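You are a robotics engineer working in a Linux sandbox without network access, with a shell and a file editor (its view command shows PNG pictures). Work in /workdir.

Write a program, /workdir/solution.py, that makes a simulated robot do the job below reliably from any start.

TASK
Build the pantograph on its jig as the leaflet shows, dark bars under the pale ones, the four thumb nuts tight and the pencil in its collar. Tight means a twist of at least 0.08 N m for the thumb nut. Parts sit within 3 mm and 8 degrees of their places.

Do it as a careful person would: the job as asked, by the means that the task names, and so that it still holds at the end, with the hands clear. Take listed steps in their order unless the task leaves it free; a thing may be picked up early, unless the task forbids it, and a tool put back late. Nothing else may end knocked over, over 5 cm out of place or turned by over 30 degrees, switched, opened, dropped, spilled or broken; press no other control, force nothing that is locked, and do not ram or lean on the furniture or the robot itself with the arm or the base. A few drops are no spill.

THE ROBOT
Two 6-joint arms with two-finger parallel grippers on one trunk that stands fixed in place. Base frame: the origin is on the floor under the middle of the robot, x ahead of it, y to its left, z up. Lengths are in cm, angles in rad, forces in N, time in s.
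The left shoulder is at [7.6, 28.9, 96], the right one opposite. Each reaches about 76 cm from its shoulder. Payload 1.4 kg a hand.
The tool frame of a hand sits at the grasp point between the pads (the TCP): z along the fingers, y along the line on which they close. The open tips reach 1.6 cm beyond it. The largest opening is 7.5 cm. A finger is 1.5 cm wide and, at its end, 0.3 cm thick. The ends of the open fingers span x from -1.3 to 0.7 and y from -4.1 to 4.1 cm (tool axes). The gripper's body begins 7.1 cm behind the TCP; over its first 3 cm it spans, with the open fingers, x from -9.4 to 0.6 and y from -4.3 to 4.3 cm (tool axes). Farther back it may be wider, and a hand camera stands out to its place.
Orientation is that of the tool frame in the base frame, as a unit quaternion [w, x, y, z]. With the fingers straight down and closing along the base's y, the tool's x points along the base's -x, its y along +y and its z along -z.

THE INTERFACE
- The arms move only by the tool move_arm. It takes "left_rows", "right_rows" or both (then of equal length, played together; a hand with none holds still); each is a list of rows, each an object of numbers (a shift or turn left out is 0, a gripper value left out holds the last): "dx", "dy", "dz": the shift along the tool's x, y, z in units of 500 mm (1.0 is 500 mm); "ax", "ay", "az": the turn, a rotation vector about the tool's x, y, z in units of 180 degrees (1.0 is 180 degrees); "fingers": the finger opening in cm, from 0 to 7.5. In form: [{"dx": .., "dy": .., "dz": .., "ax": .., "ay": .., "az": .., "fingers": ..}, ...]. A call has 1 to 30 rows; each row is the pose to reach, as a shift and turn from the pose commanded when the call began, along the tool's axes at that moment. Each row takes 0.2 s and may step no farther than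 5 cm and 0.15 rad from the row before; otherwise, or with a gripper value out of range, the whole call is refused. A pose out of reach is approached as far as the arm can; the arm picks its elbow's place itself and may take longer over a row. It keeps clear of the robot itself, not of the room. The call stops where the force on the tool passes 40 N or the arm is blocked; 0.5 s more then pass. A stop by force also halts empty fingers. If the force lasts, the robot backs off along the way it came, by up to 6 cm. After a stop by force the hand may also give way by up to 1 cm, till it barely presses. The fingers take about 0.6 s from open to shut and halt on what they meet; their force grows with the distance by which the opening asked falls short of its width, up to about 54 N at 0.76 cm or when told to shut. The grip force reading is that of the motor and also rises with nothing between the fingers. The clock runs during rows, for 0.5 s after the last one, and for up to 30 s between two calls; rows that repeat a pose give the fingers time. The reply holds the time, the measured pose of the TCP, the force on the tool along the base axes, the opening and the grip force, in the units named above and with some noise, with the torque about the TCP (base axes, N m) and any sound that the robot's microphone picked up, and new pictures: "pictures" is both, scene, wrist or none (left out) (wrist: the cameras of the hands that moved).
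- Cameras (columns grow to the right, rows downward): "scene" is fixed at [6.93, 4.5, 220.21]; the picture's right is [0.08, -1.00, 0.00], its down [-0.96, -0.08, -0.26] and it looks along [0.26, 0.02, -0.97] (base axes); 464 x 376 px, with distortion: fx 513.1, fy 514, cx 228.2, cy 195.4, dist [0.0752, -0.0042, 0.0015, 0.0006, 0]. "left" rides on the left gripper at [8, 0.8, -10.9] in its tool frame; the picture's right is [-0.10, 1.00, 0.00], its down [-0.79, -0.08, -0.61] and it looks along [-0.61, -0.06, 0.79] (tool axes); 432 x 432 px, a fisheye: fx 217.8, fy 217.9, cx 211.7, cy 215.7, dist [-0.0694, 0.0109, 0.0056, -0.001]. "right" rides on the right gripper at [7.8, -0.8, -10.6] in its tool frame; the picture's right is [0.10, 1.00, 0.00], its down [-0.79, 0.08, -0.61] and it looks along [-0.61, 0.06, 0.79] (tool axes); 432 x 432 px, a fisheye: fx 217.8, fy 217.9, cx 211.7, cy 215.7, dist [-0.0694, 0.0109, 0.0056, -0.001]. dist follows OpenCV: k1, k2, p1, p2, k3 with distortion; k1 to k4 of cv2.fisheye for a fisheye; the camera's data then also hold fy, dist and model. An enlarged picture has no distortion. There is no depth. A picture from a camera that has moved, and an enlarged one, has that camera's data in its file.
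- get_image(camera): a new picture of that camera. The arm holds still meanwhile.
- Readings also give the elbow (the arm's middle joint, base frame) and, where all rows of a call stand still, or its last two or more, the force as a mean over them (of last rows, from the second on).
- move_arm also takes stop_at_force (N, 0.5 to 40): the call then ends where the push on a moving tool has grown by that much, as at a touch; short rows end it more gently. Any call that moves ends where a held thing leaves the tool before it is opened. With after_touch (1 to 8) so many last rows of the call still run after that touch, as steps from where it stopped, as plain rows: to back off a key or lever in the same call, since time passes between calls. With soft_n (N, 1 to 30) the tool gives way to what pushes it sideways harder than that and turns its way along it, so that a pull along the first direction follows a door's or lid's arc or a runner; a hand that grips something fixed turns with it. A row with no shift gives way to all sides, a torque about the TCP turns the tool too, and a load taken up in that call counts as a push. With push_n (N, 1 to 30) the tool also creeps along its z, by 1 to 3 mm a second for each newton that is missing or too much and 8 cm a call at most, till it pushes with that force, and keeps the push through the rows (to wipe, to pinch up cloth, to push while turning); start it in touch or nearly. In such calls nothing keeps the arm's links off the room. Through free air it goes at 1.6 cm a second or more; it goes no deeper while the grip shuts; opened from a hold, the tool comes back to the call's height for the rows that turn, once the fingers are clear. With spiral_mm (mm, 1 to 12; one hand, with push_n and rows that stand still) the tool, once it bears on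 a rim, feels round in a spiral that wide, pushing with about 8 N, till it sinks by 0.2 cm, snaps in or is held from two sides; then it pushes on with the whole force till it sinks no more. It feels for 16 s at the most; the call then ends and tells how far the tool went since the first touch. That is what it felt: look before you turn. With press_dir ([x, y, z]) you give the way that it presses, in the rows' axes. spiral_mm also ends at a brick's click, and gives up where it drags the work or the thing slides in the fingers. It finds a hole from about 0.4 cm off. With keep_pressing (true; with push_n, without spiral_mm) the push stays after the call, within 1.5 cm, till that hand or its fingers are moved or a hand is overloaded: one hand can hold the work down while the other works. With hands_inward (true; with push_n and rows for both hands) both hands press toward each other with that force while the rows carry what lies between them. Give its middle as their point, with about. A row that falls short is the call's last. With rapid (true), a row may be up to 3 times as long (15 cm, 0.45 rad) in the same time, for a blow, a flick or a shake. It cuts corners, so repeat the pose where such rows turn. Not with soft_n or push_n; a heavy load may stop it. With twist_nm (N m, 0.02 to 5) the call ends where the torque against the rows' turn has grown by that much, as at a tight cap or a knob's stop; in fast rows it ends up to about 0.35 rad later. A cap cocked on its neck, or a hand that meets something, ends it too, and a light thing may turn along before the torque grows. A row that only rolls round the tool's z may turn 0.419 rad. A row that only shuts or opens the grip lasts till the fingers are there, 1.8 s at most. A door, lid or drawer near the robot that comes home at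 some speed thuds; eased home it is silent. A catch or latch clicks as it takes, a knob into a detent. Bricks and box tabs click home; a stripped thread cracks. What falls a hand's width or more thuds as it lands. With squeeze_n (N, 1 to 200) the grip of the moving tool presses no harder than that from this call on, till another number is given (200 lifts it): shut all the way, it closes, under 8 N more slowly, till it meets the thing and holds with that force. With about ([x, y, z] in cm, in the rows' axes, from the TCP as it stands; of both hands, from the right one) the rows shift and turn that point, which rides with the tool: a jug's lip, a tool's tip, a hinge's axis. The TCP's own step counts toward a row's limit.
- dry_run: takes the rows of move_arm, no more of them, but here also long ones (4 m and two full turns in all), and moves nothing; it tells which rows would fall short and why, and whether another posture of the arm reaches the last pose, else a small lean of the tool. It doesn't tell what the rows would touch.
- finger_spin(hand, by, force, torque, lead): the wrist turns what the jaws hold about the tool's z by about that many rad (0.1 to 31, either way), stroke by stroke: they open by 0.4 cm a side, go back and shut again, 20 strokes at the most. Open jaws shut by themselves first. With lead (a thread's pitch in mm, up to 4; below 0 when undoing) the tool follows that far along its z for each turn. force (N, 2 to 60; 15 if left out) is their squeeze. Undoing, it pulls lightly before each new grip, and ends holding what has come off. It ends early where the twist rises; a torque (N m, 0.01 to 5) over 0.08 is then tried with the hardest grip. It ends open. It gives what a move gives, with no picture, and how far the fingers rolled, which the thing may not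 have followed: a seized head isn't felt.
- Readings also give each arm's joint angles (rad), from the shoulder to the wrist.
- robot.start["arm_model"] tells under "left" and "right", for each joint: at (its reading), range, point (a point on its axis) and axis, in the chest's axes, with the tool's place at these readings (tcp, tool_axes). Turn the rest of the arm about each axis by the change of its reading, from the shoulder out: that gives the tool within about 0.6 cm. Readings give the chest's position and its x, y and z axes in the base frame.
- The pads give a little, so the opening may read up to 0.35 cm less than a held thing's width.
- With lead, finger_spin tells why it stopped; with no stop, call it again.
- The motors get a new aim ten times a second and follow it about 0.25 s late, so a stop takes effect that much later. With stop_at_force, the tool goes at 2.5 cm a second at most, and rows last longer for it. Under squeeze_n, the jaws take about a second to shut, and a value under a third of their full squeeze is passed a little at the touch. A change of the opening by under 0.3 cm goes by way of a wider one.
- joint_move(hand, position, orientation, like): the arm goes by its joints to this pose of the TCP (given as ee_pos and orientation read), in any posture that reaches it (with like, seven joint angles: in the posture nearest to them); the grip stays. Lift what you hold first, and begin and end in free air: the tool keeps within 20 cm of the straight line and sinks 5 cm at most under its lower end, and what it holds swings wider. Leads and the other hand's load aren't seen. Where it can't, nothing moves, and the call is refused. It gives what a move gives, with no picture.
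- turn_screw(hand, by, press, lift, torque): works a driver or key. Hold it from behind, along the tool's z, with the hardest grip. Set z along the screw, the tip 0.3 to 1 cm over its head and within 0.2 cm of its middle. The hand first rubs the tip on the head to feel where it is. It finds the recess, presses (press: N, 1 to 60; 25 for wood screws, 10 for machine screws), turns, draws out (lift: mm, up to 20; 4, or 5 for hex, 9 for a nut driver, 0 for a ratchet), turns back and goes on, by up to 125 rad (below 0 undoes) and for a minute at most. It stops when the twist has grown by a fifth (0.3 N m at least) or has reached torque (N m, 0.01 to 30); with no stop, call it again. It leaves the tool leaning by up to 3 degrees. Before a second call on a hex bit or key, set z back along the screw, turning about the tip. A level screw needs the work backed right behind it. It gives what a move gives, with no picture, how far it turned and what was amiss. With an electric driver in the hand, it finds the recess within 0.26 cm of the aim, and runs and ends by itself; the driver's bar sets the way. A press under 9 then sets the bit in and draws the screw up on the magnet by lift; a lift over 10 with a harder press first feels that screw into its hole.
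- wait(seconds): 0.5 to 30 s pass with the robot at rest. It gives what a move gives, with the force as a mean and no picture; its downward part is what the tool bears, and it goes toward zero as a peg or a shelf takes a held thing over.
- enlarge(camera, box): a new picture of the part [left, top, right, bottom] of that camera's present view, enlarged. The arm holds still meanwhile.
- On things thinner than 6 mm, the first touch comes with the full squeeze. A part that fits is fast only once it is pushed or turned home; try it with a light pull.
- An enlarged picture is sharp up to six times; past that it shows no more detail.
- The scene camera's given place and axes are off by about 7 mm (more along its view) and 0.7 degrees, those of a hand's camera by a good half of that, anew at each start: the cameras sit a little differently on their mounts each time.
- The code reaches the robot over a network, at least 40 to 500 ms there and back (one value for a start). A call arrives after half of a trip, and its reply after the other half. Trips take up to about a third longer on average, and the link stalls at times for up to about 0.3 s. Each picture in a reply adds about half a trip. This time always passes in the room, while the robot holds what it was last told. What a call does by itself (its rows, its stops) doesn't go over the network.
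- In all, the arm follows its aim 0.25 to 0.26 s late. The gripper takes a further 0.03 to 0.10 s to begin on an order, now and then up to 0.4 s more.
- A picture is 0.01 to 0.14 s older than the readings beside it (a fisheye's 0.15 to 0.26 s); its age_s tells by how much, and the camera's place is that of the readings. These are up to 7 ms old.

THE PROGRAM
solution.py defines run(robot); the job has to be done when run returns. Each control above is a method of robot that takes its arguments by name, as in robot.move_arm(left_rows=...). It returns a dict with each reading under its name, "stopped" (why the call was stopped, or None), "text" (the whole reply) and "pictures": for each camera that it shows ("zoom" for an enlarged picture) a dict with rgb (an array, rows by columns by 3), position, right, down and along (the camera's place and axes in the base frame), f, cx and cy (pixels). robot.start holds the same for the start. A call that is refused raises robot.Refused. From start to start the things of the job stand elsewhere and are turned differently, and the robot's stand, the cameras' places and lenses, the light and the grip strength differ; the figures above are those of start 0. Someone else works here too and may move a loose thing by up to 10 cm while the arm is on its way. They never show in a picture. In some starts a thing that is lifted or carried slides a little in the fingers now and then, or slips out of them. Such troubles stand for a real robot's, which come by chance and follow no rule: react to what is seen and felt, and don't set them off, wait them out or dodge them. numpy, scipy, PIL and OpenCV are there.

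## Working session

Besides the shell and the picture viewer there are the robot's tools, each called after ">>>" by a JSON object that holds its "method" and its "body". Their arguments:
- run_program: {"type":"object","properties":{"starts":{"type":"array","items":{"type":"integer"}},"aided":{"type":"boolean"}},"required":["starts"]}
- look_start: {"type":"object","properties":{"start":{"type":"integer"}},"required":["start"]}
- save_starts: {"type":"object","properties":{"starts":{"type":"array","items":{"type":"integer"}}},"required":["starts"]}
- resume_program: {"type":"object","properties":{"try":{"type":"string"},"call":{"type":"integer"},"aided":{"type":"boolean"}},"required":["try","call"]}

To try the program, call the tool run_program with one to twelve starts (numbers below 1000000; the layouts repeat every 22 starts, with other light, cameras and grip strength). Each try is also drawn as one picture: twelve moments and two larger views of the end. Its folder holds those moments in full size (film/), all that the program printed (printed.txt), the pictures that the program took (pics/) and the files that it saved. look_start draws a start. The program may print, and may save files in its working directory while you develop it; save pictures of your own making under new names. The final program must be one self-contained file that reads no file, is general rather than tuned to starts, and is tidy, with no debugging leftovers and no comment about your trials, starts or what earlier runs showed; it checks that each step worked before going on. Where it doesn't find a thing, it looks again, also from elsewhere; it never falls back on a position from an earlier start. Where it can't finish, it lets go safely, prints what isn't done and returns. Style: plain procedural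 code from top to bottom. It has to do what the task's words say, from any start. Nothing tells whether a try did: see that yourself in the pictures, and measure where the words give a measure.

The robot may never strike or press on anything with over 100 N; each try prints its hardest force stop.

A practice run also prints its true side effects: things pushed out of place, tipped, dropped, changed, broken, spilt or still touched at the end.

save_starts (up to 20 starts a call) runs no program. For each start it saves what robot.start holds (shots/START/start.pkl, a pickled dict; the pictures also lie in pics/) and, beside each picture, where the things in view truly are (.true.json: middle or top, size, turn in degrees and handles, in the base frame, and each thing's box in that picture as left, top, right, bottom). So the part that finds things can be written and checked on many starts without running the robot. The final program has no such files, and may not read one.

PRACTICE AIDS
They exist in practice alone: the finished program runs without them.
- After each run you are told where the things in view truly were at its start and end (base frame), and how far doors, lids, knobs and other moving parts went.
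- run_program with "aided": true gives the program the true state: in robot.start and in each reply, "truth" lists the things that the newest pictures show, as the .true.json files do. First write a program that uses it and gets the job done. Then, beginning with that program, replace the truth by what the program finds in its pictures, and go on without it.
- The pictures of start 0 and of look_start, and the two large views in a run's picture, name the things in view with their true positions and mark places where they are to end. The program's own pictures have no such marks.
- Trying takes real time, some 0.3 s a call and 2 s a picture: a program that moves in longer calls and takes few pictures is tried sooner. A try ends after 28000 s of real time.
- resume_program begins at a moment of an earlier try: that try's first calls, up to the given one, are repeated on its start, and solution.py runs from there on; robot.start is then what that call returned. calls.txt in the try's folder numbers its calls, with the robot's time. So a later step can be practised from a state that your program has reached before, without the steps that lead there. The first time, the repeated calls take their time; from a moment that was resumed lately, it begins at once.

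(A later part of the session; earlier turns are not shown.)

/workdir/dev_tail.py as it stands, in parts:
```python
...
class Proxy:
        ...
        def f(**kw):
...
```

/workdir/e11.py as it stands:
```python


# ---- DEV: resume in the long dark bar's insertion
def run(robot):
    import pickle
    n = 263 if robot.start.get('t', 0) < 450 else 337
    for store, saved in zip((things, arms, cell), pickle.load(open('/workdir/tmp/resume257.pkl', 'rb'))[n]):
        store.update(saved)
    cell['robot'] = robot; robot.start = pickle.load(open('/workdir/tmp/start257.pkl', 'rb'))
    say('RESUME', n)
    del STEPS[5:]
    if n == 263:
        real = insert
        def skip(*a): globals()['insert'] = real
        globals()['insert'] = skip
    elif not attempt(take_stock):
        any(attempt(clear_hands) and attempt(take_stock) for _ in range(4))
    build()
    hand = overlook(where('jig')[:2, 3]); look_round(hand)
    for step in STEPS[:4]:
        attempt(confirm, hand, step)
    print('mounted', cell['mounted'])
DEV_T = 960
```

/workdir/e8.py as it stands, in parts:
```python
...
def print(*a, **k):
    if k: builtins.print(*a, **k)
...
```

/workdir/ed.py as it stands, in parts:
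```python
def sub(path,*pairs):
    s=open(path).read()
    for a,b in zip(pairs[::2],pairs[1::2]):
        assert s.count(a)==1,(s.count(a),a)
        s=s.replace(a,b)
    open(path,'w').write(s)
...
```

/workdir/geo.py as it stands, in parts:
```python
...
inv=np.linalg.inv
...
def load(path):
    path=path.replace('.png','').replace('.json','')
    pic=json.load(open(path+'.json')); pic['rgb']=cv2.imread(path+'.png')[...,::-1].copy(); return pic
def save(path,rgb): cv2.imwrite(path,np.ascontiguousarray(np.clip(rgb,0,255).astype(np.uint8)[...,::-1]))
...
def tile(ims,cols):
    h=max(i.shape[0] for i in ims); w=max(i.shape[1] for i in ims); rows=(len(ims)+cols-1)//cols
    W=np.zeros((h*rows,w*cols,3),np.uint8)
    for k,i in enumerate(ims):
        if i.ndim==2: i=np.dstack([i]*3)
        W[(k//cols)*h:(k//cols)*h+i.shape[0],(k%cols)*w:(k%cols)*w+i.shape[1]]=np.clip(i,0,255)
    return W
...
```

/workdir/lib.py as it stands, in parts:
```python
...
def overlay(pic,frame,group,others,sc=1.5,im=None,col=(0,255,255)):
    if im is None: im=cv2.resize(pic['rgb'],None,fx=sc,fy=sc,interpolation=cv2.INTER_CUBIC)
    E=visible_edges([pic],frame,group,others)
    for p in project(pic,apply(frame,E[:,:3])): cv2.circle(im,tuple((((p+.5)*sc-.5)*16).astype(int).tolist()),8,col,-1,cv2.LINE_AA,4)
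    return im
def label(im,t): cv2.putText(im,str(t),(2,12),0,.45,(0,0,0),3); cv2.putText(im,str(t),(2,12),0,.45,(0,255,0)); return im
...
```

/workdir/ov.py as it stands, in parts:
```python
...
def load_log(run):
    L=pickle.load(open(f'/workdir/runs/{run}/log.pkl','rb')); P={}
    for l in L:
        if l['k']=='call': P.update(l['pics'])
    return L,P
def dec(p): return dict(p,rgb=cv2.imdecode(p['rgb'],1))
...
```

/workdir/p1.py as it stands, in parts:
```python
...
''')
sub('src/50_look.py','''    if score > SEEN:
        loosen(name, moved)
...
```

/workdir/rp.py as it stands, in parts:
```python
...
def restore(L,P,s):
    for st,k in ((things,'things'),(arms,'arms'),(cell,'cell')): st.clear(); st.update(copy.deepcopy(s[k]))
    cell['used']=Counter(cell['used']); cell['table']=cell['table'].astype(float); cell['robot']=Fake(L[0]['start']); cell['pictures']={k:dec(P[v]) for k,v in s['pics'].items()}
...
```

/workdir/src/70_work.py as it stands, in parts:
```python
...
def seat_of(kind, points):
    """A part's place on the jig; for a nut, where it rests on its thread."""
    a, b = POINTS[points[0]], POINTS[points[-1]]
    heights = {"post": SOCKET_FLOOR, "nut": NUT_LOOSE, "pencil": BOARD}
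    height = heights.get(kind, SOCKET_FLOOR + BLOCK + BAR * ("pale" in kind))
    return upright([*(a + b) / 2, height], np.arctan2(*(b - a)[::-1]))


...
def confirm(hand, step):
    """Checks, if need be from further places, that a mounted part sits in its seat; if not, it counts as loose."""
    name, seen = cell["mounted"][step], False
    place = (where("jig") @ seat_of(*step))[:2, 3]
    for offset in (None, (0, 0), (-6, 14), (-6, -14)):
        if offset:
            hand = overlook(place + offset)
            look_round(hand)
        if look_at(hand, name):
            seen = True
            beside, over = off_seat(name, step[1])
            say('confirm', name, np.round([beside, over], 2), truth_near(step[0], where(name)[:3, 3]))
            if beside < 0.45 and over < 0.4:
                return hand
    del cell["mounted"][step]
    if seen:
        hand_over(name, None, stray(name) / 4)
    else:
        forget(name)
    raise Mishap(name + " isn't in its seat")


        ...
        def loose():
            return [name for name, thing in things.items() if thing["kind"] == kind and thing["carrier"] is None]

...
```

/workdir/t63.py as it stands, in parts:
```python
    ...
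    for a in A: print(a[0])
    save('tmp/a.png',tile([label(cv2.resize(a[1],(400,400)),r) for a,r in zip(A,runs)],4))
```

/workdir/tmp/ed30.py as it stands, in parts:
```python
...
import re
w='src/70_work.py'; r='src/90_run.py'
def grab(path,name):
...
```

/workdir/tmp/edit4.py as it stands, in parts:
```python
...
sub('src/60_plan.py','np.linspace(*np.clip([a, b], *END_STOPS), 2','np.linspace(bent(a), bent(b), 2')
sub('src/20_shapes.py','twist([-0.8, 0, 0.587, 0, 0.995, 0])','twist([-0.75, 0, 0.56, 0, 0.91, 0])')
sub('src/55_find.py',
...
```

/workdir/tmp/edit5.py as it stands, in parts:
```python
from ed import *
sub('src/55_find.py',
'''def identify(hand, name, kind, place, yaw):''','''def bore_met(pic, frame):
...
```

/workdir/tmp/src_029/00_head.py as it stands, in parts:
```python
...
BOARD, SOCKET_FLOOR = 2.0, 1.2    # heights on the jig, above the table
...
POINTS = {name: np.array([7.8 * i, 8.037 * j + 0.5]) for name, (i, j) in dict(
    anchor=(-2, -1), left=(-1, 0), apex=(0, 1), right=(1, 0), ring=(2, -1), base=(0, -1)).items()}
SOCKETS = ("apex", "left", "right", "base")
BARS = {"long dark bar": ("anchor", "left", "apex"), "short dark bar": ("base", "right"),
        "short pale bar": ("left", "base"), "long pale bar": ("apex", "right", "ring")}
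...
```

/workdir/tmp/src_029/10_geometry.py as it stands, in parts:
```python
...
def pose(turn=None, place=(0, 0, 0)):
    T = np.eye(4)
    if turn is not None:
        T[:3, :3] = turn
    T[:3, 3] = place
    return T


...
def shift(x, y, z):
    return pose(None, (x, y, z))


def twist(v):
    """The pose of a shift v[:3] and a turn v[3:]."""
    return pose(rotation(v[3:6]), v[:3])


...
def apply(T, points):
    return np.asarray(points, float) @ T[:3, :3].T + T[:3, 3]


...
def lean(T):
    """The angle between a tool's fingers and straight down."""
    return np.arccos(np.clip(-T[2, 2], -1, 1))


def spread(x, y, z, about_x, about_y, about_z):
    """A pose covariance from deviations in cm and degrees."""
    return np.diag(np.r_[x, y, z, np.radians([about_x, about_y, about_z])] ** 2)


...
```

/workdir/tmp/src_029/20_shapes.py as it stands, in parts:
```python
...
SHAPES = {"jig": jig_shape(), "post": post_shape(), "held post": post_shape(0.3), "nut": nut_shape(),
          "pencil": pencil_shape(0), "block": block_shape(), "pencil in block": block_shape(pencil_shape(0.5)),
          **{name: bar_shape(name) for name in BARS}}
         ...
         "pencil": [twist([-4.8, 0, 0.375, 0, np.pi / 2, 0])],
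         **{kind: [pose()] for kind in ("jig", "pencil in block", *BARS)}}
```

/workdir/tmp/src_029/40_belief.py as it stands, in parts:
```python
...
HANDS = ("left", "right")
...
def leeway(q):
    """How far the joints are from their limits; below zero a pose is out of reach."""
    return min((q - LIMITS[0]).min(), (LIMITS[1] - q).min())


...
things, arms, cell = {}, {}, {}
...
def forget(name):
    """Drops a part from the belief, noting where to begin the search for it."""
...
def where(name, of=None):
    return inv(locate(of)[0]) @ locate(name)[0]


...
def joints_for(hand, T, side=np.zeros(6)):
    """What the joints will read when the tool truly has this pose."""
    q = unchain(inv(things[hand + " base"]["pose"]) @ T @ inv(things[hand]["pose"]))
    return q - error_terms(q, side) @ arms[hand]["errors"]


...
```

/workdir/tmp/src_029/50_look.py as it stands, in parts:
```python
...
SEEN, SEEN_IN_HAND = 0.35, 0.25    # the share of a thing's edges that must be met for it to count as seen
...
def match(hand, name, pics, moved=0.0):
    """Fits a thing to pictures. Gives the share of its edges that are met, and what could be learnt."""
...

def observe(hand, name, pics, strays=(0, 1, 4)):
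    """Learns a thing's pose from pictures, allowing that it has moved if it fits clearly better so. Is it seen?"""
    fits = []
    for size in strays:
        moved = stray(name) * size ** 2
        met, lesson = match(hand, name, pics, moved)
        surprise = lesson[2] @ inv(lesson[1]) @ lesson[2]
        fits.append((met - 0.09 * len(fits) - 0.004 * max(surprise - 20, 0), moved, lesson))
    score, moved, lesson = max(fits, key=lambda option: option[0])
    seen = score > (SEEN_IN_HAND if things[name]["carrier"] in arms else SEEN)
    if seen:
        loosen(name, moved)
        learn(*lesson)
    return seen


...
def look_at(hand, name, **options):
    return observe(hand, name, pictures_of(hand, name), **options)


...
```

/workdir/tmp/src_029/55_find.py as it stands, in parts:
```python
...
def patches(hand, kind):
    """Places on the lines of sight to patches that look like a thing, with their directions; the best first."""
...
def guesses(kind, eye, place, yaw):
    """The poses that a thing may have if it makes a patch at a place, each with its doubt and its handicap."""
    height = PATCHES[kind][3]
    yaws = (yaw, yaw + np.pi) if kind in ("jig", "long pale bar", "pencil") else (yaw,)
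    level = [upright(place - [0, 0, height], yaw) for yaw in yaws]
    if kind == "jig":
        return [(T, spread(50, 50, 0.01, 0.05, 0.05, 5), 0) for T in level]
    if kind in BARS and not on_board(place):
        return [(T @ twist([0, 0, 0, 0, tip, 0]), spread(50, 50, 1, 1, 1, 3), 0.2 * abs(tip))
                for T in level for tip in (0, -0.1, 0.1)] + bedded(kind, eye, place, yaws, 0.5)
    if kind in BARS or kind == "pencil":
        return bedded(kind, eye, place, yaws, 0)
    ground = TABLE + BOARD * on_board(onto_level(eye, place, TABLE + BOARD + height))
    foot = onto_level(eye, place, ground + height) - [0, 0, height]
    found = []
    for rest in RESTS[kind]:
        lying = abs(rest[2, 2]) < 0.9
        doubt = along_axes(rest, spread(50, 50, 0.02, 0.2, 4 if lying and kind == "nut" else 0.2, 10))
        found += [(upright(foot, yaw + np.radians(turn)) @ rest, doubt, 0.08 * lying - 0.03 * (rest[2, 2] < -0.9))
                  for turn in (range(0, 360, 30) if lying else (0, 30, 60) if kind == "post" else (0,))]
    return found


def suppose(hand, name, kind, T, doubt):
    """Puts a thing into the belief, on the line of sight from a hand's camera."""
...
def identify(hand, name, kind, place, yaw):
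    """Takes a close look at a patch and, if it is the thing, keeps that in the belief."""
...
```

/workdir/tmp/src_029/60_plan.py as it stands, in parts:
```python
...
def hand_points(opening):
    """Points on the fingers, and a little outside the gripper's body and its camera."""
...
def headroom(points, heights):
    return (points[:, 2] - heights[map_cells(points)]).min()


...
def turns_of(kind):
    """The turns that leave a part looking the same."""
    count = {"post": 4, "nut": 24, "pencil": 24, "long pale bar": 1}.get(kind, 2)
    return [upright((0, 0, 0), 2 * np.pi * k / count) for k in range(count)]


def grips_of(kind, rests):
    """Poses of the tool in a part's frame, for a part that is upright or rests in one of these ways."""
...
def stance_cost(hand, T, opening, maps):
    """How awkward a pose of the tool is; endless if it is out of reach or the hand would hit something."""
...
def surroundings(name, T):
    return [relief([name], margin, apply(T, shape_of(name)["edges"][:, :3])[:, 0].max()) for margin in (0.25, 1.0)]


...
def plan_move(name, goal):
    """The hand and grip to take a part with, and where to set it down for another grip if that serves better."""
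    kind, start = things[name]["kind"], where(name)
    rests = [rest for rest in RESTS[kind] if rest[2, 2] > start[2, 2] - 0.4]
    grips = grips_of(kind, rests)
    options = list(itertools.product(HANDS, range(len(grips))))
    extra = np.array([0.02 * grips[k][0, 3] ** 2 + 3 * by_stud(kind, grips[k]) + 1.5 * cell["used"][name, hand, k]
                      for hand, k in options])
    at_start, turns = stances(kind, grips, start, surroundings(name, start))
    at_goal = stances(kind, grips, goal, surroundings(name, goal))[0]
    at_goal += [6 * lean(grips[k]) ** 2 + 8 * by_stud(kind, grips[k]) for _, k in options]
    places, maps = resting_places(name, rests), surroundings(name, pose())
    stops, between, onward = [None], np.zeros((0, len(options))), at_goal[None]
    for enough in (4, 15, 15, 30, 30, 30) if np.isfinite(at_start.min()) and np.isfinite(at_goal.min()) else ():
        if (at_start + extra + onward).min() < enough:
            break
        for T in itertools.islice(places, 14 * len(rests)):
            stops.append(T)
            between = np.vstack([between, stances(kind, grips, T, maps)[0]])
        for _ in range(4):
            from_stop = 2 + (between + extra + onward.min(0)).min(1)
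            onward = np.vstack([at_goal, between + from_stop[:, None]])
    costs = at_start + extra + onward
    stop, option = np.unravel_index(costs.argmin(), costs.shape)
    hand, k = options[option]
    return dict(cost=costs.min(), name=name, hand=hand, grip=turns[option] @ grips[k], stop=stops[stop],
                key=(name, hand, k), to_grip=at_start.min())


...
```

```bash
cd /workdir; sed -n 60,95p src/55_find.py; grep -n "def twist" -A5 src/10_geometry.py; cat > tmp/ed31.py <<'EOF'
from ed import *
sub('src/50_look.py','def observe(hand, name, pics, strays=(0, 1, 4)):','def observe(hand, name, pics, strays=(0, 1, 4), margin=0.0):',
'seen = score > (SEEN_IN_HAND','seen = score - margin > (SEEN_IN_HAND')
sub('src/70_work.py','''        if look_at(hand, name):
            seen = True''','''        if look_at(hand, name, margin=0.1 * (step[0] == "post")):
            seen = True''',
'''    """Checks, if need be from further places, that a mounted part sits in its seat; if not, it counts as loose."""
''','''    """Checks, if need be from further places, that a mounted part sits in its seat; if not, it counts as loose.

    A post must fit clearly, since one that has tipped away from the camera has nearly the same outline.
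    """
''')
sub('src/20_shapes.py','''         **{kind: [pose()] for kind in ("jig", "pencil in block", *BARS)}}''','''         **{kind: [pose()] for kind in ("jig", "pencil in block", *BARS)}}
TIPPED = twist([-0.85, 0, BOARD - 0.11, 0, 1.03, 0])    # a post that leans on the rim of its socket''')
sub('src/55_find.py','''if kind == "post" else (0,))]
    return found''','''if kind == "post" else (0,))]
    sockets = [where("jig") @ shift(*POINTS[socket], 0) for socket in SOCKETS if kind == "post"]
    return found + [(T @ turn @ TIPPED, spread(0.1, 0.06, 0.1, 1, 4, 1), 0.04)
                    for T in sockets if norm(T[:2, 3] - foot[:2]) < 2.5 for turn in turns_of(kind)]''')
EOF
PYTHONPATH=. python3 tmp/ed31.py; ./mk.sh; cat > t70.py <<'EOF'
from rp import *
import lib
L,P=load_log('031_start257')
st=pickle.load(open('tmp/start257.pkl','rb')); L[0]['start']=st
s=[l for l in L if l['k']=='snap'][0]; print(s['n'],s['pics'])
restore(L,P,s); forget('post 3')
lib.pictures_of=lambda h,n:[dec(P['5_zoom'])]
ps=patches('left','post'); print(ps)
for place,yaw in ps:
    if norm(place[:2]-[57,14.6])<4:
        print(identify('left','post 3','post',place,yaw)); T=where('post 3'); print(T, match('left','post 3',[dec(P['5_zoom'])])[0])
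        p=plan_move('post 3',where('jig')@seat_of('post',('left',))); print(p, np.degrees(lean(T@p['grip'])))
EOF
python3 t70.py
```

```text
    dark = ramp(warmth, 0.1, 0.25) * ramp(light, -0.3, -0.5) * ramp(yellow, 0.05, -0.08)
    return dict(table=ramp(warmth, 0.25, 0.12) * ramp(light, -0.65, -0.45), dark=dark,
                wood=ramp(warmth, 0.12, 0.25) * ramp(red, -0.8, -0.5) * ramp(yellow, -0.15, -0.03) * (1 - dark),
                black=ramp(light, -0.55, -1.0) * ramp(warmth, 0.4, 0.2),
                brass=ramp(warmth, 0.55, 0.8) * ramp(yellow, -0.05, 0.15),
                eyelet=ramp(cv2.blur(blue, (15, 15)) - blue, 0.05, 0.35) * ramp(warmth, 0.4, 0.6),
                red=ramp(warmth, 0.3, 0.6) * ramp(yellow, -0.22, -0.4)), weight


def patches(hand, kind):
    """Places on the lines of sight to patches that look like a thing, with their directions; the best first."""
    material, length, width, height = PATCHES[kind]
    level = TABLE + height + (kind in BARS)
    beneath = [name for name, thing in things.items()
               if kind in BARS and PATCHES.get(thing["kind"], PATCHES[kind])[0] != material]
    maps, weight = from_above(hand, level, beneath)
    image, ground = maps[material] * (weight > 0), np.maximum(maps["table"], maps["wood"] * (material != "wood"))
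    layers = np.float32([image, (1 - ground) * (weight > 0), np.maximum(image, (weight == 0) * ("short" in kind))])
    rim = 2.0 if kind == "jig" else 1.0
    size = round((np.hypot(length, width) / 2 + 3) / GRID)
    x, y = np.mgrid[-size:size + 1, -size:size + 1] * GRID
    yaws = np.linspace(0, np.pi, int(min(2.5 * length, 60)), endpoint=False)
    scores = []
    for yaw in yaws:
        past = abs(x * np.cos(yaw) + y * np.sin(yaw)) - length / 2
        beside = abs(y * np.cos(yaw) - x * np.sin(yaw)) - width / 2
        out = np.maximum(past, beside)
        inside, near, far, ends = (area / area.sum() for area in (
            out <= 0, abs(out / rim - 0.6) < 0.4, abs(out - 1.6) < 0.6, (beside < -0.2) & (abs(past - 1.7) < 0.8)))
        kernels = (inside - near, -0.5 * far, -1.6 * ends * (kind in BARS))
        scores.append(sum(cv2.filter2D(layer, -1, kernel) for layer, kernel in zip(layers, kernels) if kernel.any()))
    best, found = np.max(scores, 0), []
    if kind != "jig":
        fallen = kind in BARS and cell["used"][kind] > 0
        best[(cv2.dilate(weight, disc(2 * fallen)) < 0.4) | on_board(PLACES) & (material == "wood")] = 0
    least = 0.52 if kind == "jig" else 0.44 if kind in BARS else 0.3
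29:def twist(v):
30-    """The pose of a shift v[:3] and a turn v[3:]."""
31-    return pose(rotation(v[3:6]), v[:3])
32-
33-
34-def untwist(T):
7 {('left', None): '2_left', ('left', (110, 28, 316, 234)): '3_zoom', ('left', (202, 143, 274, 215)): '4_zoom', ('left', (229, 88, 301, 160)): '5_zoom', ('left', (136, 131, 208, 203)): '6_zoom', ('left', (147, 69, 219, 141)): '7_zoom'}
[(array([57.75, 14.5 , 75.1 ]), np.float64(0.0)), (array([34.25,  8.75, 75.1 ]), np.float64(1.5707963267948966))]
FalseTraceback (most recent call last):
  File "/workdir/t70.py", line 11, in <module>
    print(identify('left','post 3','post',place,yaw)); T=where('post 3'); print(T, match('left','post 3',[dec(P['5_zoom'])])[0])
                                                         ~~~~~^^^^^^^^^^
  File "/workdir/src/40_belief.py", line 127, in where
    return inv(locate(of)[0]) @ locate(name)[0]
                                ~~~~~~^^^^^^
  File "/workdir/src/40_belief.py", line 114, in locate
    T, G = locate(things[name]["carrier"])
                  ~~~~~~^^^^^^
KeyError: 'post 3'
```

```bash
cd /workdir; cat > t71.py <<'EOF'
from rp import *
import lib
L,P=load_log('031_start257')
st=pickle.load(open('tmp/start257.pkl','rb')); L[0]['start']=st
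s=[l for l in L if l['k']=='snap'][0]
restore(L,P,s); forget('post 3')
pic=dec(P['5_zoom']); place,yaw=patches('left','post')[0]; ims=[]
for T,doubt,h in guesses('post',where('left camera')[:3,3],place,yaw):
    suppose('left','post 3','post',T,doubt); met,les=match('left','post 3',[pic]); f=where('post 3','left camera')
    print(T[:3,2].round(2),T[:3,3].round(2),where('post 3')[:3,3].round(2),round(met,2),les[2].round(2))
    if met>0.33 or (h==0.04 and T[0,2]>0.5):
        for F in (inv(where('left camera'))@T,f@twist(les[2])): ims.append(label(overlay(pic,F,[(SHAPES['post'],pose())],[],1),f'{h} {met:.2f}'))
save('tmp/a.png',tile(ims,4))
EOF
python3 t71.py; grep -n "def post_shape" -A12 src/20_shapes.py
```

```text
[0. 0. 1.] [56.43 14.56 76.  ] [56.43 14.56 76.  ] 0.3 [-0.27  0.03 -0.05 -0.    0.   -0.07]
[0. 0. 1.] [56.43 14.56 76.  ] [56.43 14.56 76.  ] 0.29 [-0.1   0.12 -0.2  -0.01 -0.   -0.46]
[0. 0. 1.] [56.43 14.56 76.  ] [56.43 14.56 76.  ] 0.17 [-0.11  0.18  0.05  0.   -0.01  0.31]
[1. 0. 0.] [55.13 14.56 76.78] [55.13 14.56 76.78] 0.41 [-0.53 -0.05 -0.4  -0.01 -0.    0.  ]
[0.87 0.5  0.  ] [55.3  13.91 76.78] [55.3  13.91 76.78] 0.38 [-0.28  0.67 -0.08  0.51  0.   -0.  ]
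[0.5  0.87 0.  ] [55.78 13.44 76.78] [55.78 13.44 76.78] 0.07 [ 0.06 -0.14  0.39 -0.44  0.   -0.  ]
[0. 1. 0.] [56.43 13.26 76.78] [56.43 13.26 76.78] 0.14 [ 0.01  0.31 -0.23  0.06  0.    0.  ]
[-0.5   0.87  0.  ] [57.08 13.44 76.78] [57.08 13.44 76.78] 0.07 [0.09 0.11 0.07 0.03 0.   0.  ]
[-0.87  0.5   0.  ] [57.56 13.91 76.78] [57.56 13.91 76.78] 0.17 [-0.02 -0.59  0.31 -0.44  0.    0.  ]
[-1.  0.  0.] [57.73 14.56 76.78] [57.73 14.56 76.78] 0.27 [-0.24 -0.    0.39 -0.04  0.   -0.  ]
[-0.87 -0.5   0.  ] [57.56 15.21 76.78] [57.56 15.21 76.78] 0.09 [-0.14  0.31  0.62  0.16  0.   -0.  ]
[-0.5  -0.87  0.  ] [57.08 15.69 76.78] [57.08 15.69 76.78] 0.08 [ 0.1  -0.06  0.1  -0.03 -0.    0.  ]
[-0. -1.  0.] [56.43 15.86 76.78] [56.43 15.86 76.78] 0.12 [ 0.02 -0.06  0.46  0.1   0.    0.  ]
[ 0.5  -0.87  0.  ] [55.78 15.69 76.78] [55.78 15.69 76.78] 0.07 [ 0.07  0.66  0.62  0.43 -0.    0.  ]
[ 0.87 -0.5   0.  ] [55.3  15.21 76.78] [55.3  15.21 76.78] 0.38 [-0.76 -0.79 -0.34 -0.52  0.   -0.  ]
[-0.   -0.86  0.51] [56.53 15.39 75.89] [56.53 15.39 75.89] 0.06 [-0.03 -0.22 -0.12 -0.   -0.05 -0.  ]
[ 0.86 -0.    0.51] [55.68 14.54 75.89] [55.68 14.54 75.89] 0.47 [-0.31  0.03 -0.02  0.01  0.02 -0.01]
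[0.   0.86 0.52] [56.53 13.69 75.89] [56.53 13.69 75.89] 0.08 [ 0.11 -0.07  0.33  0.01 -0.04 -0.  ]
[-0.86  0.    0.51] [57.38 14.53 75.89] [57.38 14.53 75.89] 0.33 [-0.57 -0.03  0.32 -0.03  0.09 -0.01]
95:def post_shape(sheen=0.0):
96-    """From as low as a hand's camera sees what the hand holds, the block's top has a sheen."""
97-    return shape(solid(box((-0.785, 0.785), (-0.785, 0.785), (0.015, BLOCK - 0.015)), BLACK + sheen, matt=sheen > 0),
98-                 solid(turned([(0.3, BLOCK), (0.3, 3.5), (0.275, 4.38), (0.18, STUD)], count=16), STEEL,
99-                       0.1, 0.02, False))
100-
101-
102-def nut_shape():
103-    return shape(solid(turned([(1.0, 0.5), (1.09, 0.6), (1.09, 1.29), (1.0, NUT)], count=36), BRASS, 0.2, 0.035, False),
104-                 solid(turned([(0.7, 0), (0.7, 0.5)]), BRASS, 0.2, 0.03, False),
105-                 mark(circle(1.0, NUT, count=36), BRASS - 0.2, BRASS, width=CREASE),
106-                 mark(circle(0.33, NUT), BRASS - 0.2, BRASS, width=CREASE, slack=0.005),
107-                 *[mark(circle(radius, 0), BRASS - 0.4, BRASS, width=CREASE, normal=(0, 0, -1))
```

View /workdir/tmp/a.png

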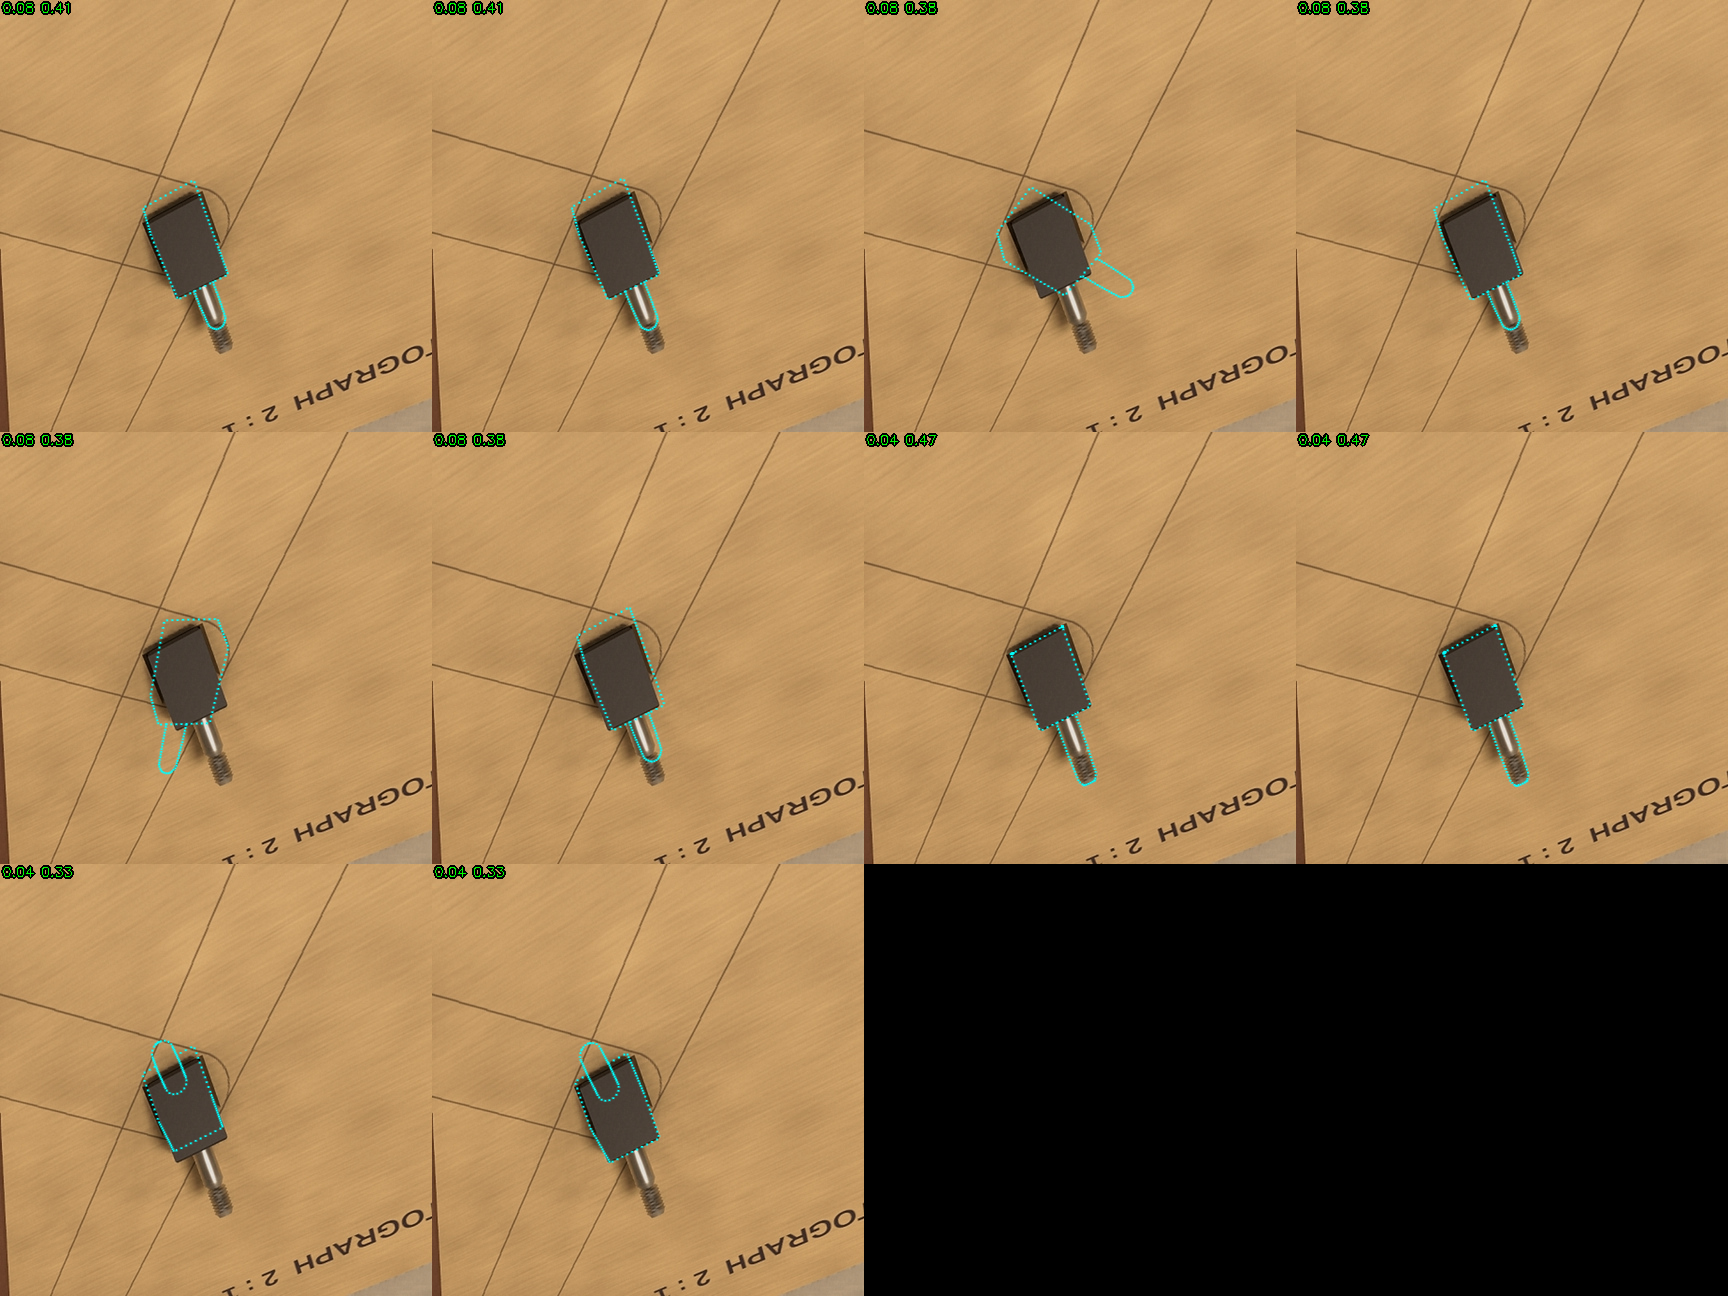

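```bash
cd /workdir; python3 - <<'EOF'
from ed import *
sub('src/55_find.py','''    return found + [(T @ turn @ TIPPED, spread(0.1, 0.06, 0.1, 1, 4, 1), 0.04)
                    for T in sockets if norm(T[:2, 3] - foot[:2]) < 2.5 for turn in turns_of(kind)]''',
'''    in_socket = [shift(0, 0, SOCKET_FLOOR)] + [turn @ TIPPED for turn in turns_of("post")]
    return found + [(T @ rest, spread(0.1, 0.06, 0.1, 1, 4, 1), -0.08)
                    for T in sockets if norm(T[:2, 3] - foot[:2]) < 2.5 for rest in in_socket]''')
EOF
./mk.sh; python3 t70.py; cat > t72.py <<'EOF'
from rp import *
import glob, multiprocessing as mp
def one(run):
    L,P=load_log(run); out=[]; n=0
    for s in [l for l in L if l['k']=='snap'][:8]:
        for h in HANDS:
            if (h,None) in s['pics'] and 'jig' in s['things']:
                restore(L,P,s); n+=1
                socks=apply(where('jig'),[[*POINTS[k],0] for k in SOCKETS])
                for place,yaw in patches(h,'post'):
                    g=[x for x in guesses('post',where(h+' camera')[:3,3],place,yaw) if x[2]==-0.08]
                    ms=[]
                    for T,d,_ in g:
                        suppose(h,'post 9','post',T,d); ms.append(round(match(h,'post 9',[p for k,p in cell['pictures'].items() if k[0]==h])[0],2)); del things['post 9']
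                    if g: out.append((s['n'],ms))
    return run,n,out
runs=[f.split('/')[1] for f in glob.glob('runs/02[379]_*/log.pkl')]
with mp.Pool(4) as p:
    for r in p.imap_unordered(one,runs): print(r)
EOF
timeout 100 python3 t72.py; ./mk.sh e11.py
```

```text
7 {('left', None): '2_left', ('left', (110, 28, 316, 234)): '3_zoom', ('left', (202, 143, 274, 215)): '4_zoom', ('left', (229, 88, 301, 160)): '5_zoom', ('left', (136, 131, 208, 203)): '6_zoom', ('left', (147, 69, 219, 141)): '7_zoom'}
[(array([57.75, 14.5 , 75.1 ]), np.float64(0.0)), (array([34.25,  8.75, 75.1 ]), np.float64(1.5707963267948966))]
True
[[ 0.502  0.011  0.865 55.667]
 [-0.006  1.    -0.009 14.546]
 [-0.865 -0.001  0.502 75.913]
 [ 0.     0.     0.     1.   ]] 0.4725294820752108
{'cost': np.float64(inf), 'name': 'post 3', 'hand': 'left', 'grip': array([[-1.  ,  0.  ,  0.  , -0.1 ],
       [ 0.  ,  1.  ,  0.  ,  0.  ],
       [-0.  ,  0.  , -1.  ,  2.85],
       [ 0.  ,  0.  ,  0.  ,  1.  ]]), 'stop': None, 'key': ('post 3', 'left', 0), 'to_grip': np.float64(inf)} 59.874608949684564
('027_start37', 5, [])
('027_start194', 7, [])
('023_start154', 7, [])
('023_start157', 7, [])
('029_start257', 7, [])
('023_start155', 7, [])
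('027_start238', 7, [])
('027_start172', 7, [])
('027_start40', 5, [])
('027_start51', 7, [])
('027_start45', 7, [])
('029_start254', 7, [])
('023_start163', 7, [])
('023_start167', 7, [])
('023_start168', 7, [])
('023_start166', 7, [])
('023_start164', 7, [])
('027_start44', 5, [])
('027_start171', 5, [])
('029_start249', 7, [])
('027_start54', 5, [])
('023_start194', 7, [])
('023_start171', 7, [])
('029_start263', 7, [])
('023_start161', 7, [])
('023_start175', 7, [])
```

```bash
cd /workdir; cat >> t70.py <<'EOF'
maps=surroundings('post 3',T)
for g in grips_of('post',[])[:15]:
    U=T@g; pts=apply(U,hand_points(3.0))
    print(np.degrees(lean(U)).round(),U[:3,3].round(1),leeway(joints_for('left',U)).round(2),headroom(pts,maps[0]).round(2),pts[:,2].min().round(2),stance_cost('left',U,3.0,maps))
print({n:(t['carrier'],where(n)[:3,3].round(1)) for n,t in things.items()})
EOF
python3 t70.py | tail -17
```

```text
       [ 0.  ,  0.  ,  0.  ,  1.  ]]), 'stop': None, 'key': ('post 3', 'left', 0), 'to_grip': np.float64(inf)} 59.874608949684564
60.0 [58.1 14.5 77.4] -0.77 -26.5 71.69 inf
52.0 [58.1 14.5 77.5] -0.67 -21.66 73.25 inf
44.0 [58.1 14.5 77.6] -0.57 -16.29 74.88 inf
38.0 [58.  14.5 77.7] -0.5 -11.27 76.02 inf
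32.0 [58.  14.5 77.8] -0.42 -5.74 76.04 inf
27.0 [57.9 14.5 77.8] -0.35 -0.72 76.08 inf
22.0 [57.8 14.5 77.8] -0.32 0.14 76.12 inf
18.0 [57.8 14.5 77.9] -0.32 0.2 76.19 inf
14.0 [57.7 14.5 78. ] -0.32 0.29 76.28 inf
75.0 [58.3 14.5 77.3] -0.96 -31.84 69.2 inf
11.0 [57.6 14.5 78. ] -0.32 0.36 76.34 inf
9.0 [57.5 14.5 78. ] -0.32 0.4 76.39 inf
7.0 [57.5 14.5 78.1] -0.32 0.45 76.43 inf
5.0 [57.4 14.5 78.1] -0.32 0.48 76.47 inf
2.0 [57.4 14.5 78.1] -0.32 0.56 76.55 inf
{'left base': (None, array([ 6.6, 30. , 95.8])), 'left': ('left base', array([49.4, 10. , 94.7])), 'left camera': ('left', array([ 39.7,  15.3, 102.4])), 'right base': (None, array([  5.4, -30.3,  96. ])), 'right': ('right base', array([ 24. , -39.9,  95.7])), 'right camera': ('right', array([ 16.3, -37.3, 106.9])), 'jig': (None, array([56. ,  6.7, 74. ])), 'post 0': ('jig', array([64.5,  6.7, 75.2])), 'post 1': ('jig', array([48.5,  6.8, 75.2])), 'post 2': ('jig', array([56.5, -1. , 75.2])), 'nut 0': (None, array([40.8,  0.6, 74. ])), 'nut 1': (None, array([ 55.8, -18.7,  74. ])), 'pencil': (None, array([ 61.5, -16.2,  74.5])), 'block': (None, array([ 61.5, -16.2,  74. ])), 'nut 2': (None, array([ 73. , -18.7,  74. ])), 'nut 3': (None, array([ 70.8, -23.8,  74. ])), 'long dark bar': ('left', array([52.2,  8.6, 93.3])), 'long pale bar': (None, array([53.2, 44. , 75.5])), 'short dark bar': (None, array([52.3, 48.9, 75.5])), 'short pale bar': (None, array([55.1, 34.1, 75.4])), 'post 3': (None, array([55.7, 14.5, 75.9]))}
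```

```bash
cd /workdir; sed -i 's/if rest\[2, 2\] > start\[2, 2\] - 0.4\]/if rest[2, 2] > start[2, 2] - 0.55]/' src/60_plan.py; ./mk.sh; python3 t70.py | sed -n 8,11p; ./mk.sh e11.py
```

```text
{'cost': np.float64(10.282205134309777), 'name': 'post 3', 'hand': 'left', 'grip': array([[ 0.   ,  0.   ,  1.   , -1.115],
       [ 0.   ,  1.   ,  0.   ,  0.   ],
       [-1.   ,  0.   ,  0.   ,  1.7  ],
       [ 0.   ,  0.   ,  0.   ,  1.   ]]), 'stop': array([[-0.   ,  0.866, -0.5  , 38.65 ],
```

>>> {"method": "resume_program", "body": {"try": "029_start257", "call": 337, "aided": true}}

```text
start 257: the program ran to its end; ended at 753 s after 170 calls; force stops 0; side effects: none; picture: runs/032_start257/film.png
truly, at the start (base frame, cm): pantograph jig middle [55.7, 7.0, 76.5], turned -90.0 degrees; pivot post middle [40.2, 10.8, 76.3], turned 36.0 degrees; pivot post middle [47.6, -23.9, 76.3], turned 81.0 degrees; pivot post middle [50.9, -20.1, 76.3], turned -113.0 degrees; pivot post middle [42.0, -18.2, 76.3], turned -62.0 degrees; long dark bar middle [53.6, 39.2, 75.7], turned 11.0 degrees; short dark bar middle [51.8, 49.0, 75.7], turned 11.0 degrees; short pale bar middle [54.5, 34.3, 75.7], turned 11.0 degrees; long pale bar middle [52.7, 44.1, 76.4], turned 11.0 degrees; red pencil stub middle [61.2, -15.8, 78.7], turned 96.0 degrees; thumb nut middle [70.5, -23.5, 74.7], turned 66.0 degrees; thumb nut middle [72.7, -18.4, 74.7], turned 59.0 degrees; thumb nut middle [55.7, -18.5, 74.7], turned 18.0 degrees; thumb nut middle [40.6, 0.7, 74.7], turned 139.0 degrees; bar rest middle [53.1, 41.7, 74.7], turned -79.0 degrees
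truly, at the end (base frame, cm): pantograph jig middle [55.7, 7.0, 76.5], turned -90.0 degrees; pivot post middle [56.2, 14.8, 77.5], turned 90.0 degrees; pivot post middle [56.2, -0.7, 77.5], turned 90.0 degrees; pivot post middle [48.2, 7.0, 77.5], turned -90.0 degrees; pivot post middle [64.2, 7.0, 77.5], turned 0.0 degrees; long dark bar middle [56.2, 14.8, 77.9], turned -44.0 degrees; short dark bar middle [51.8, 49.0, 75.7], turned 11.0 degrees; short pale bar middle [54.5, 34.3, 75.7], turned 11.0 degrees; long pale bar middle [52.7, 44.1, 76.4], turned 11.0 degrees; red pencil stub middle [61.2, -15.8, 78.7], turned 96.0 degrees; thumb nut middle [70.5, -23.5, 74.7], turned 66.0 degrees; thumb nut middle [72.7, -18.4, 74.7], turned 59.0 degrees; thumb nut middle [55.7, -18.5, 74.7], turned 18.0 degrees; thumb nut middle [40.6, 0.7, 74.7], turned 139.0 degrees; leaflet middle [80.6, 10.7, 87.3], turned -93.0 degrees; pencil block middle [61.2, -15.9, 76.0], turned 96.0 degrees
Trouble: post 3 isn't in its seat
mounted {('post', ('apex',)): 'post 0', ('post', ('right',)): 'post 2', ('post', ('base',)): 'post 1', ('post', ('left',)): 'post 3', ('long dark bar', ('anchor', 'left', 'apex')): 'long dark bar'}
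```

```bash
cd /workdir; d=$(ls -dt runs/*/ | head -1); echo $d; grep -v -E "obs . jig|home|obs . long dark bar   " $d/say.txt | cut -c1-200
```

```text
runs/032_start257/
[0 0s] RESUME 337
[4 523s]   obs l post 0   met [0.68 0.68 0.69] d [ 0.05 -0.03  0.05] [-0.3 -0.3  1.2] chi 0.8 at [64.48  6.67 75.19]
[4 523s] confirm post 0 [ 0.06 -0.  ] ([64.2, 7.0], [75.2, 79.7], 0.0, 0)
[5 523s]   obs l post 3 UNSEEN  met [0.38 0.4  0.36] d [0.27 0.1  0.51] [ 1.3 -1.   2.4] chi 3.8 at [56.53 14.58 75.19]
[8 526s]   obs l post 3 UNSEEN  met [0. 0. 0.] d [-0.  0.  0.] [-0.  0. -0.] chi 0.0 at [56.53 14.58 75.19]
[11 530s]   obs l post 3 UNSEEN  met [0.07 0.14 0.2 ] d [ 0.09 -0.08  0.14] [-0.1  0.1 -0.6] chi 0.7 at [56.53 14.57 75.19]
[14 534s]   obs l post 3 UNSEEN  met [0.2  0.27 0.36] d [-0.03  0.   -0.06] [-1.2  0.   1.3] chi 1.3 at [56.54 14.57 75.19]
[14 534s] TROUBLE post 3 isn't in its seat
[19 538s]   obs l post 0   met [0.68 0.69 0.69] d [ 0.12 -0.06  0.13] [-0.1 -0.4  0. ] chi 0.8 at [64.49  6.68 75.19]
[19 538s] confirm post 0 [ 0.06 -0.  ] ([64.2, 7.0], [75.2, 79.7], 0.0, 0)
[20 538s]   obs l post 2   met [0.68 0.7  0.71] d [ 0.12 -0.14  0.19] [ 0.  -0.1  0.1] chi 1.0 at [56.46 -1.   75.19]
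[20 538s] confirm post 2 [ 0.06 -0.  ] ([56.2, -0.7], [75.2, 79.7], 90.0, 0)
[21 538s]   obs l post 1   met [0.7  0.68 0.71] d [ 0.04 -0.03  0.09] [ 0.2 -0.2 -0. ] chi 0.6 at [48.48  6.82 75.2 ]
[21 538s] confirm post 1 [0.05 0.  ] ([48.2, 7.0], [75.2, 79.7], -90.0, 0)
[24 541s] ident l post 3 | post False [34.2 -1.5 75.1] [0.13 0.13 0.08] ([48.2, 7.0], [75.2, 79.7], -90.0, 0)
[25 541s] ident l post 3 | post False [34.2 -7.2 75.1] [0.13 0.12 0.08] ([48.2, 7.0], [75.2, 79.7], -90.0, 0)
[29 552s]   obs r post 3   met [0.64] d [-0.16 -0.27  0.01] [-0.1 -0.2  0. ] chi 0.8 at [55.69 14.52 75.87]
[29 552s] ident r post 3 | post True [57.8 17.  75.1] [0.64 0.34 0.23] [55.7 14.5 75.9] [-0. 59.] ([57.3, 14.8], [75.2, 78.9], 90.0, 59)
[39 574s] PLAN ('post', ('left',)) ('post 3', 'left', 38) 12.6 tilt 31.0 [-1.115  0.     1.7  ] [38.65   5.126 74.785  1.584  0.914 -1.584]
[42 582s]   obs l post 3   met [0.55 0.55 0.56] d [-0.11  0.03 -0.03] [-0.9  0.1 -0.2] chi 1.3 at [55.69 14.53 75.86]
[43 582s]   obs l post 3   met [0.58] d [-0.03 -0.06 -0.01] [-1.1 -0.6 -0.1] chi 1.3 at [55.67 14.55 75.9 ]
[43 582s] ident l post 3 | post True [56.6 14.5 76.4] [0.58 0.52 0.52] [55.7 14.6 75.9] [-0. 58.] ([57.3, 14.8], [75.2, 78.9], 90.0, 59)
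[45 586s]   obs l post 3   met [0.49 0.51 0.53] d [-0.29  0.06 -0.13] [ 0.2  0.4 -0.3] chi 2.0 at [55.63 14.56 75.96]
[47 589s]   obs l post 3   met [0.61 0.62 0.62] d [-0.05 -0.05 -0.16] [ 0.8  0.5 -0. ] chi 3.3 at [55.62 14.56 75.96]
[51 594s]   obs l post 3   met [0.78 0.78 0.8 ] d [ 0.17 -0.    0.18] [ 0.1 -1.9 -0.4] chi 2.5 at [55.89 14.62 79.05]
[55 602s]   obs l post 3   met [0.67 0.68 0.62] d [ 0.04 -0.    0.04] [-0.   0.  -0.2] chi 1.0 at [38.39  5.09 78.88]
[61 611s]   obs l post 3   met [0.67 0.67 0.66] d [-0.07  0.   -0.09] [-0.5 -0.1  0.1] chi 0.8 at [38.69  4.89 74.79]
[61 611s] PLAN ('post', ('left',)) ('post 3', 'left', 14) 7.9 tilt 32.0 [-1.065  0.     2.564] [38.     4.    74.     0.     0.     0.785]
[64 616s]   obs l post 3   met [0.7  0.7  0.61] d [-0.31 -0.05  0.02] [0.  0.1 0.2] chi 1.7 at [38.68  4.91 74.79]
[65 616s]   obs l post 3   met [0.71] d [-0.25 -0.03  0.21] [-1.   0.1  0.2] chi 1.3 at [38.68  4.92 74.79]
[65 616s] ident l post 3 | post True [38.1  4.  74.8] [0.71 0.38 0.36] [38.7  4.9 74.8] [ 8. 90.] ([37.3, 3.0], [74.0, 75.6], -30.0, 90)
[67 620s]   obs l post 3   met [0.68 0.71 0.62] d [-0.19  0.   -0.1 ] [-0.2 -0.1 -0. ] chi 3.3 at [38.71  4.92 74.79]
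[69 622s]   obs l post 3   met [0.67 0.66 0.6 ] d [-0.18  0.03  0.02] [-0.2  0.   0.2] chi 1.1 at [38.71  4.92 74.79]
[72 626s]   obs l post 3   met [0.7  0.7  0.73] d [-0.17 -0.01 -0.03] [-0.3  0.5 -0.1] chi 1.2 at [38.81  4.8  77.91]
[76 635s]   obs l post 3   met [0.74 0.71 0.72] d [-0.11  0.    0.  ] [-0.1  0.2 -0.2] chi 0.8 at [37.51  4.17 77.74]
[82 643s]   obs l post 3   met [0.69 0.69 0.69] d [0.04 0.12 0.07] [-0.2  0.1 -0.3] chi 1.7 at [38.39  3.82 74.01]
[82 643s] PLAN ('post', ('left',)) ('post 3', 'left', 3) 1.4 tilt 22.0 [-0.362  0.     2.94 ] None
[85 649s]   obs l post 3   met [0.84 0.84 0.83] d [-0.1  -0.02  0.16] [-0.1  0.1  0.7] chi 1.4 at [38.41  3.82 74.01]
[87 652s]   obs l post 3   met [0.83 0.83 0.82] d [-0.03  0.    0.17] [ 0.1 -0.   0.6] chi 1.4 at [38.41  3.83 74.01]
[89 655s]   obs l post 3   met [0.72 0.72 0.73] d [-0.12 -0.02  0.06] [-0.1  0.1 -0.4] chi 1.2 at [38.4   3.83 74.01]
[94 662s]   obs l post 3   met [0.45 0.44 0.44] d [ 0.07 -0.   -0.  ] [-0.1  0.  -0.2] chi 0.5 at [38.49  4.08 76.97]
[98 666s]   obs l post 3   met [0.57 0.56 0.56] d [ 0.02 -0.01 -0.02] [-0.2  0.5 -0.4] chi 0.8 at [55.79 14.22 79.54]
[110 684s] lowered (0, 0) [-0.085 -0.    -0.119  0.01   0.008  0.007] lag [ 0.1  0.8  0.  -0.4  0.  -0.2] F [-2.6, 1.4, 0.9] w 1.49
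[111 686s] stage 0 [0.07 0.02] lag [ 0.3  0.7  0.1 -0.8  0.4  0.3] F [-1.4, 0.1, 2.1] w 1.49
[112 686s] sunk 0 [0.04 0.04] lag [ 0.3  0.7  0.1 -0.8  0.4  0.3] F [-1.4, 0.1, 2.1] w 1.49 ([56.2, 14.7], [75.2, 79.8], 91.0, 1)
[116 690s]   obs l post 3   met [0.63 0.63 0.61] d [-0.08 -0.06  0.09] [-0.1  0.3  1.2] chi 1.9 at [56.56 14.51 75.19]
[116 690s] confirm post 3 [0.05 0.  ] ([56.2, 14.7], [75.2, 79.7], 91.0, 0)
[116 690s] PLAN ('long dark bar', ('anchor', 'left', 'apex')) ('long dark bar', 'left', 11) 1.1 tilt 8.0 [-5.793  0.     1.721] None
[121 696s] ends long dark bar 2 [0.88 0.41 0.41]
[135 711s]   obs l post 3 UNSEEN  met [0.] d [-0.  0.  0.] [ 0.  0. -0.] chi 0.0 at [56.56 14.51 75.19]
[136 711s]   obs l post 0 UNSEEN  met [0.] d [0. 0. 0.] [0. 0. 0.] chi 0.0 at [64.5   6.68 75.19]
[147 727s] lowered (0, 0) [-0.319  0.036 -0.987 -0.004  0.023  0.   ] lag [-0.1 -0.  -0.6 -0.2  0.2  0.2] F [0.4, 0.0, 0.8] w 1.87
[148 729s] stage 1.0 [0.25 1.31] lag [-0.2 -0.2  0.2 -1.4 -0.4 -0. ] F [3.9, -1.2, 3.1] w 1.87
[149 734s] sunk 1.0 [0.15 1.33] lag [-0.1  1.   0.  -0.5 -0.1  0.1] F [0.2, 0.2, 0.0] w 1.87 ([56.3, 14.8], [78.8, 79.5], -44.0, 0)
[150 736s] stage 0 [ 0.03 -0.  ] lag [-0.2  0.8 -0.1 -0.5  0.1  0.3] F [-3.1, 1.2, 2.4] w 1.87
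[152 736s] sunk 0 [0.03 0.01] lag [-0.2  0.8 -0.1 -0.5  0.1  0.3] F [-3.1, 1.2, 2.4] w 1.87 ([56.2, 14.8], [77.6, 78.2], -44.0, 0)
[156 741s] confirm long dark bar [0.03 0.01] ([56.2, 14.8], [77.6, 78.2], -44.0, 0)
[162 748s]   obs l post 2   met [0.68 0.69 0.69] d [ 0.16 -0.14  0.22] [-0.1 -0.   0.1] chi 1.1 at [56.45 -0.98 75.19]
[162 748s] confirm post 2 [ 0.07 -0.  ] ([56.2, -0.7], [75.2, 79.7], 90.0, 0)
[163 748s]   obs l post 1   met [0.64 0.66 0.65] d [ 0.06 -0.06  0.2 ] [-0.1 -0.1  0.1] chi 0.8 at [48.5   6.85 75.19]
[163 748s] confirm post 1 [0.05 0.  ] ([48.2, 7.0], [75.2, 79.7], -90.0, 0)
[164 748s] confirm long dark bar [0.03 0.  ] ([56.2, 14.8], [77.6, 78.2], -44.0, 0)
[167 752s]   obs l post 0   met [0.68 0.7  0.71] d [ 0.05 -0.07  0.06] [ 0.9 -0.5 -0.6] chi 2.2 at [64.51  6.7  75.19]
[167 752s] confirm post 0 [ 0.04 -0.  ] ([64.2, 7.0], [75.2, 79.7], 0.0, 0)
[168 752s]   obs l post 3   met [0.47 0.51 0.55] d [-0.07  0.02  0.11] [-1.   0.   0.8] chi 1.7 at [56.57 14.51 75.19]
[168 752s] confirm post 3 [0.04 0.  ] ([56.2, 14.8], [75.2, 79.7], 90.0, 0)
[169 752s]   obs l post 2   met [0.7  0.71 0.72] d [ 0.11 -0.14  0.2 ] [ 0.  -0.1  0.1] chi 1.4 at [56.46 -0.98 75.19]
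[169 752s] confirm post 2 [ 0.07 -0.  ] ([56.2, -0.7], [75.2, 79.7], 90.0, 0)
[170 752s]   obs l post 1   met [0.64 0.65 0.65] d [ 0.05 -0.07  0.21] [ 0.1 -0.3 -0. ] chi 1.4 at [48.51  6.85 75.19]
[170 752s] confirm post 1 [0.05 0.  ] ([48.2, 7.0], [75.2, 79.7], -90.0, 0)
[170 752s] wall 397.805948972702 cpu 27.25020029
```

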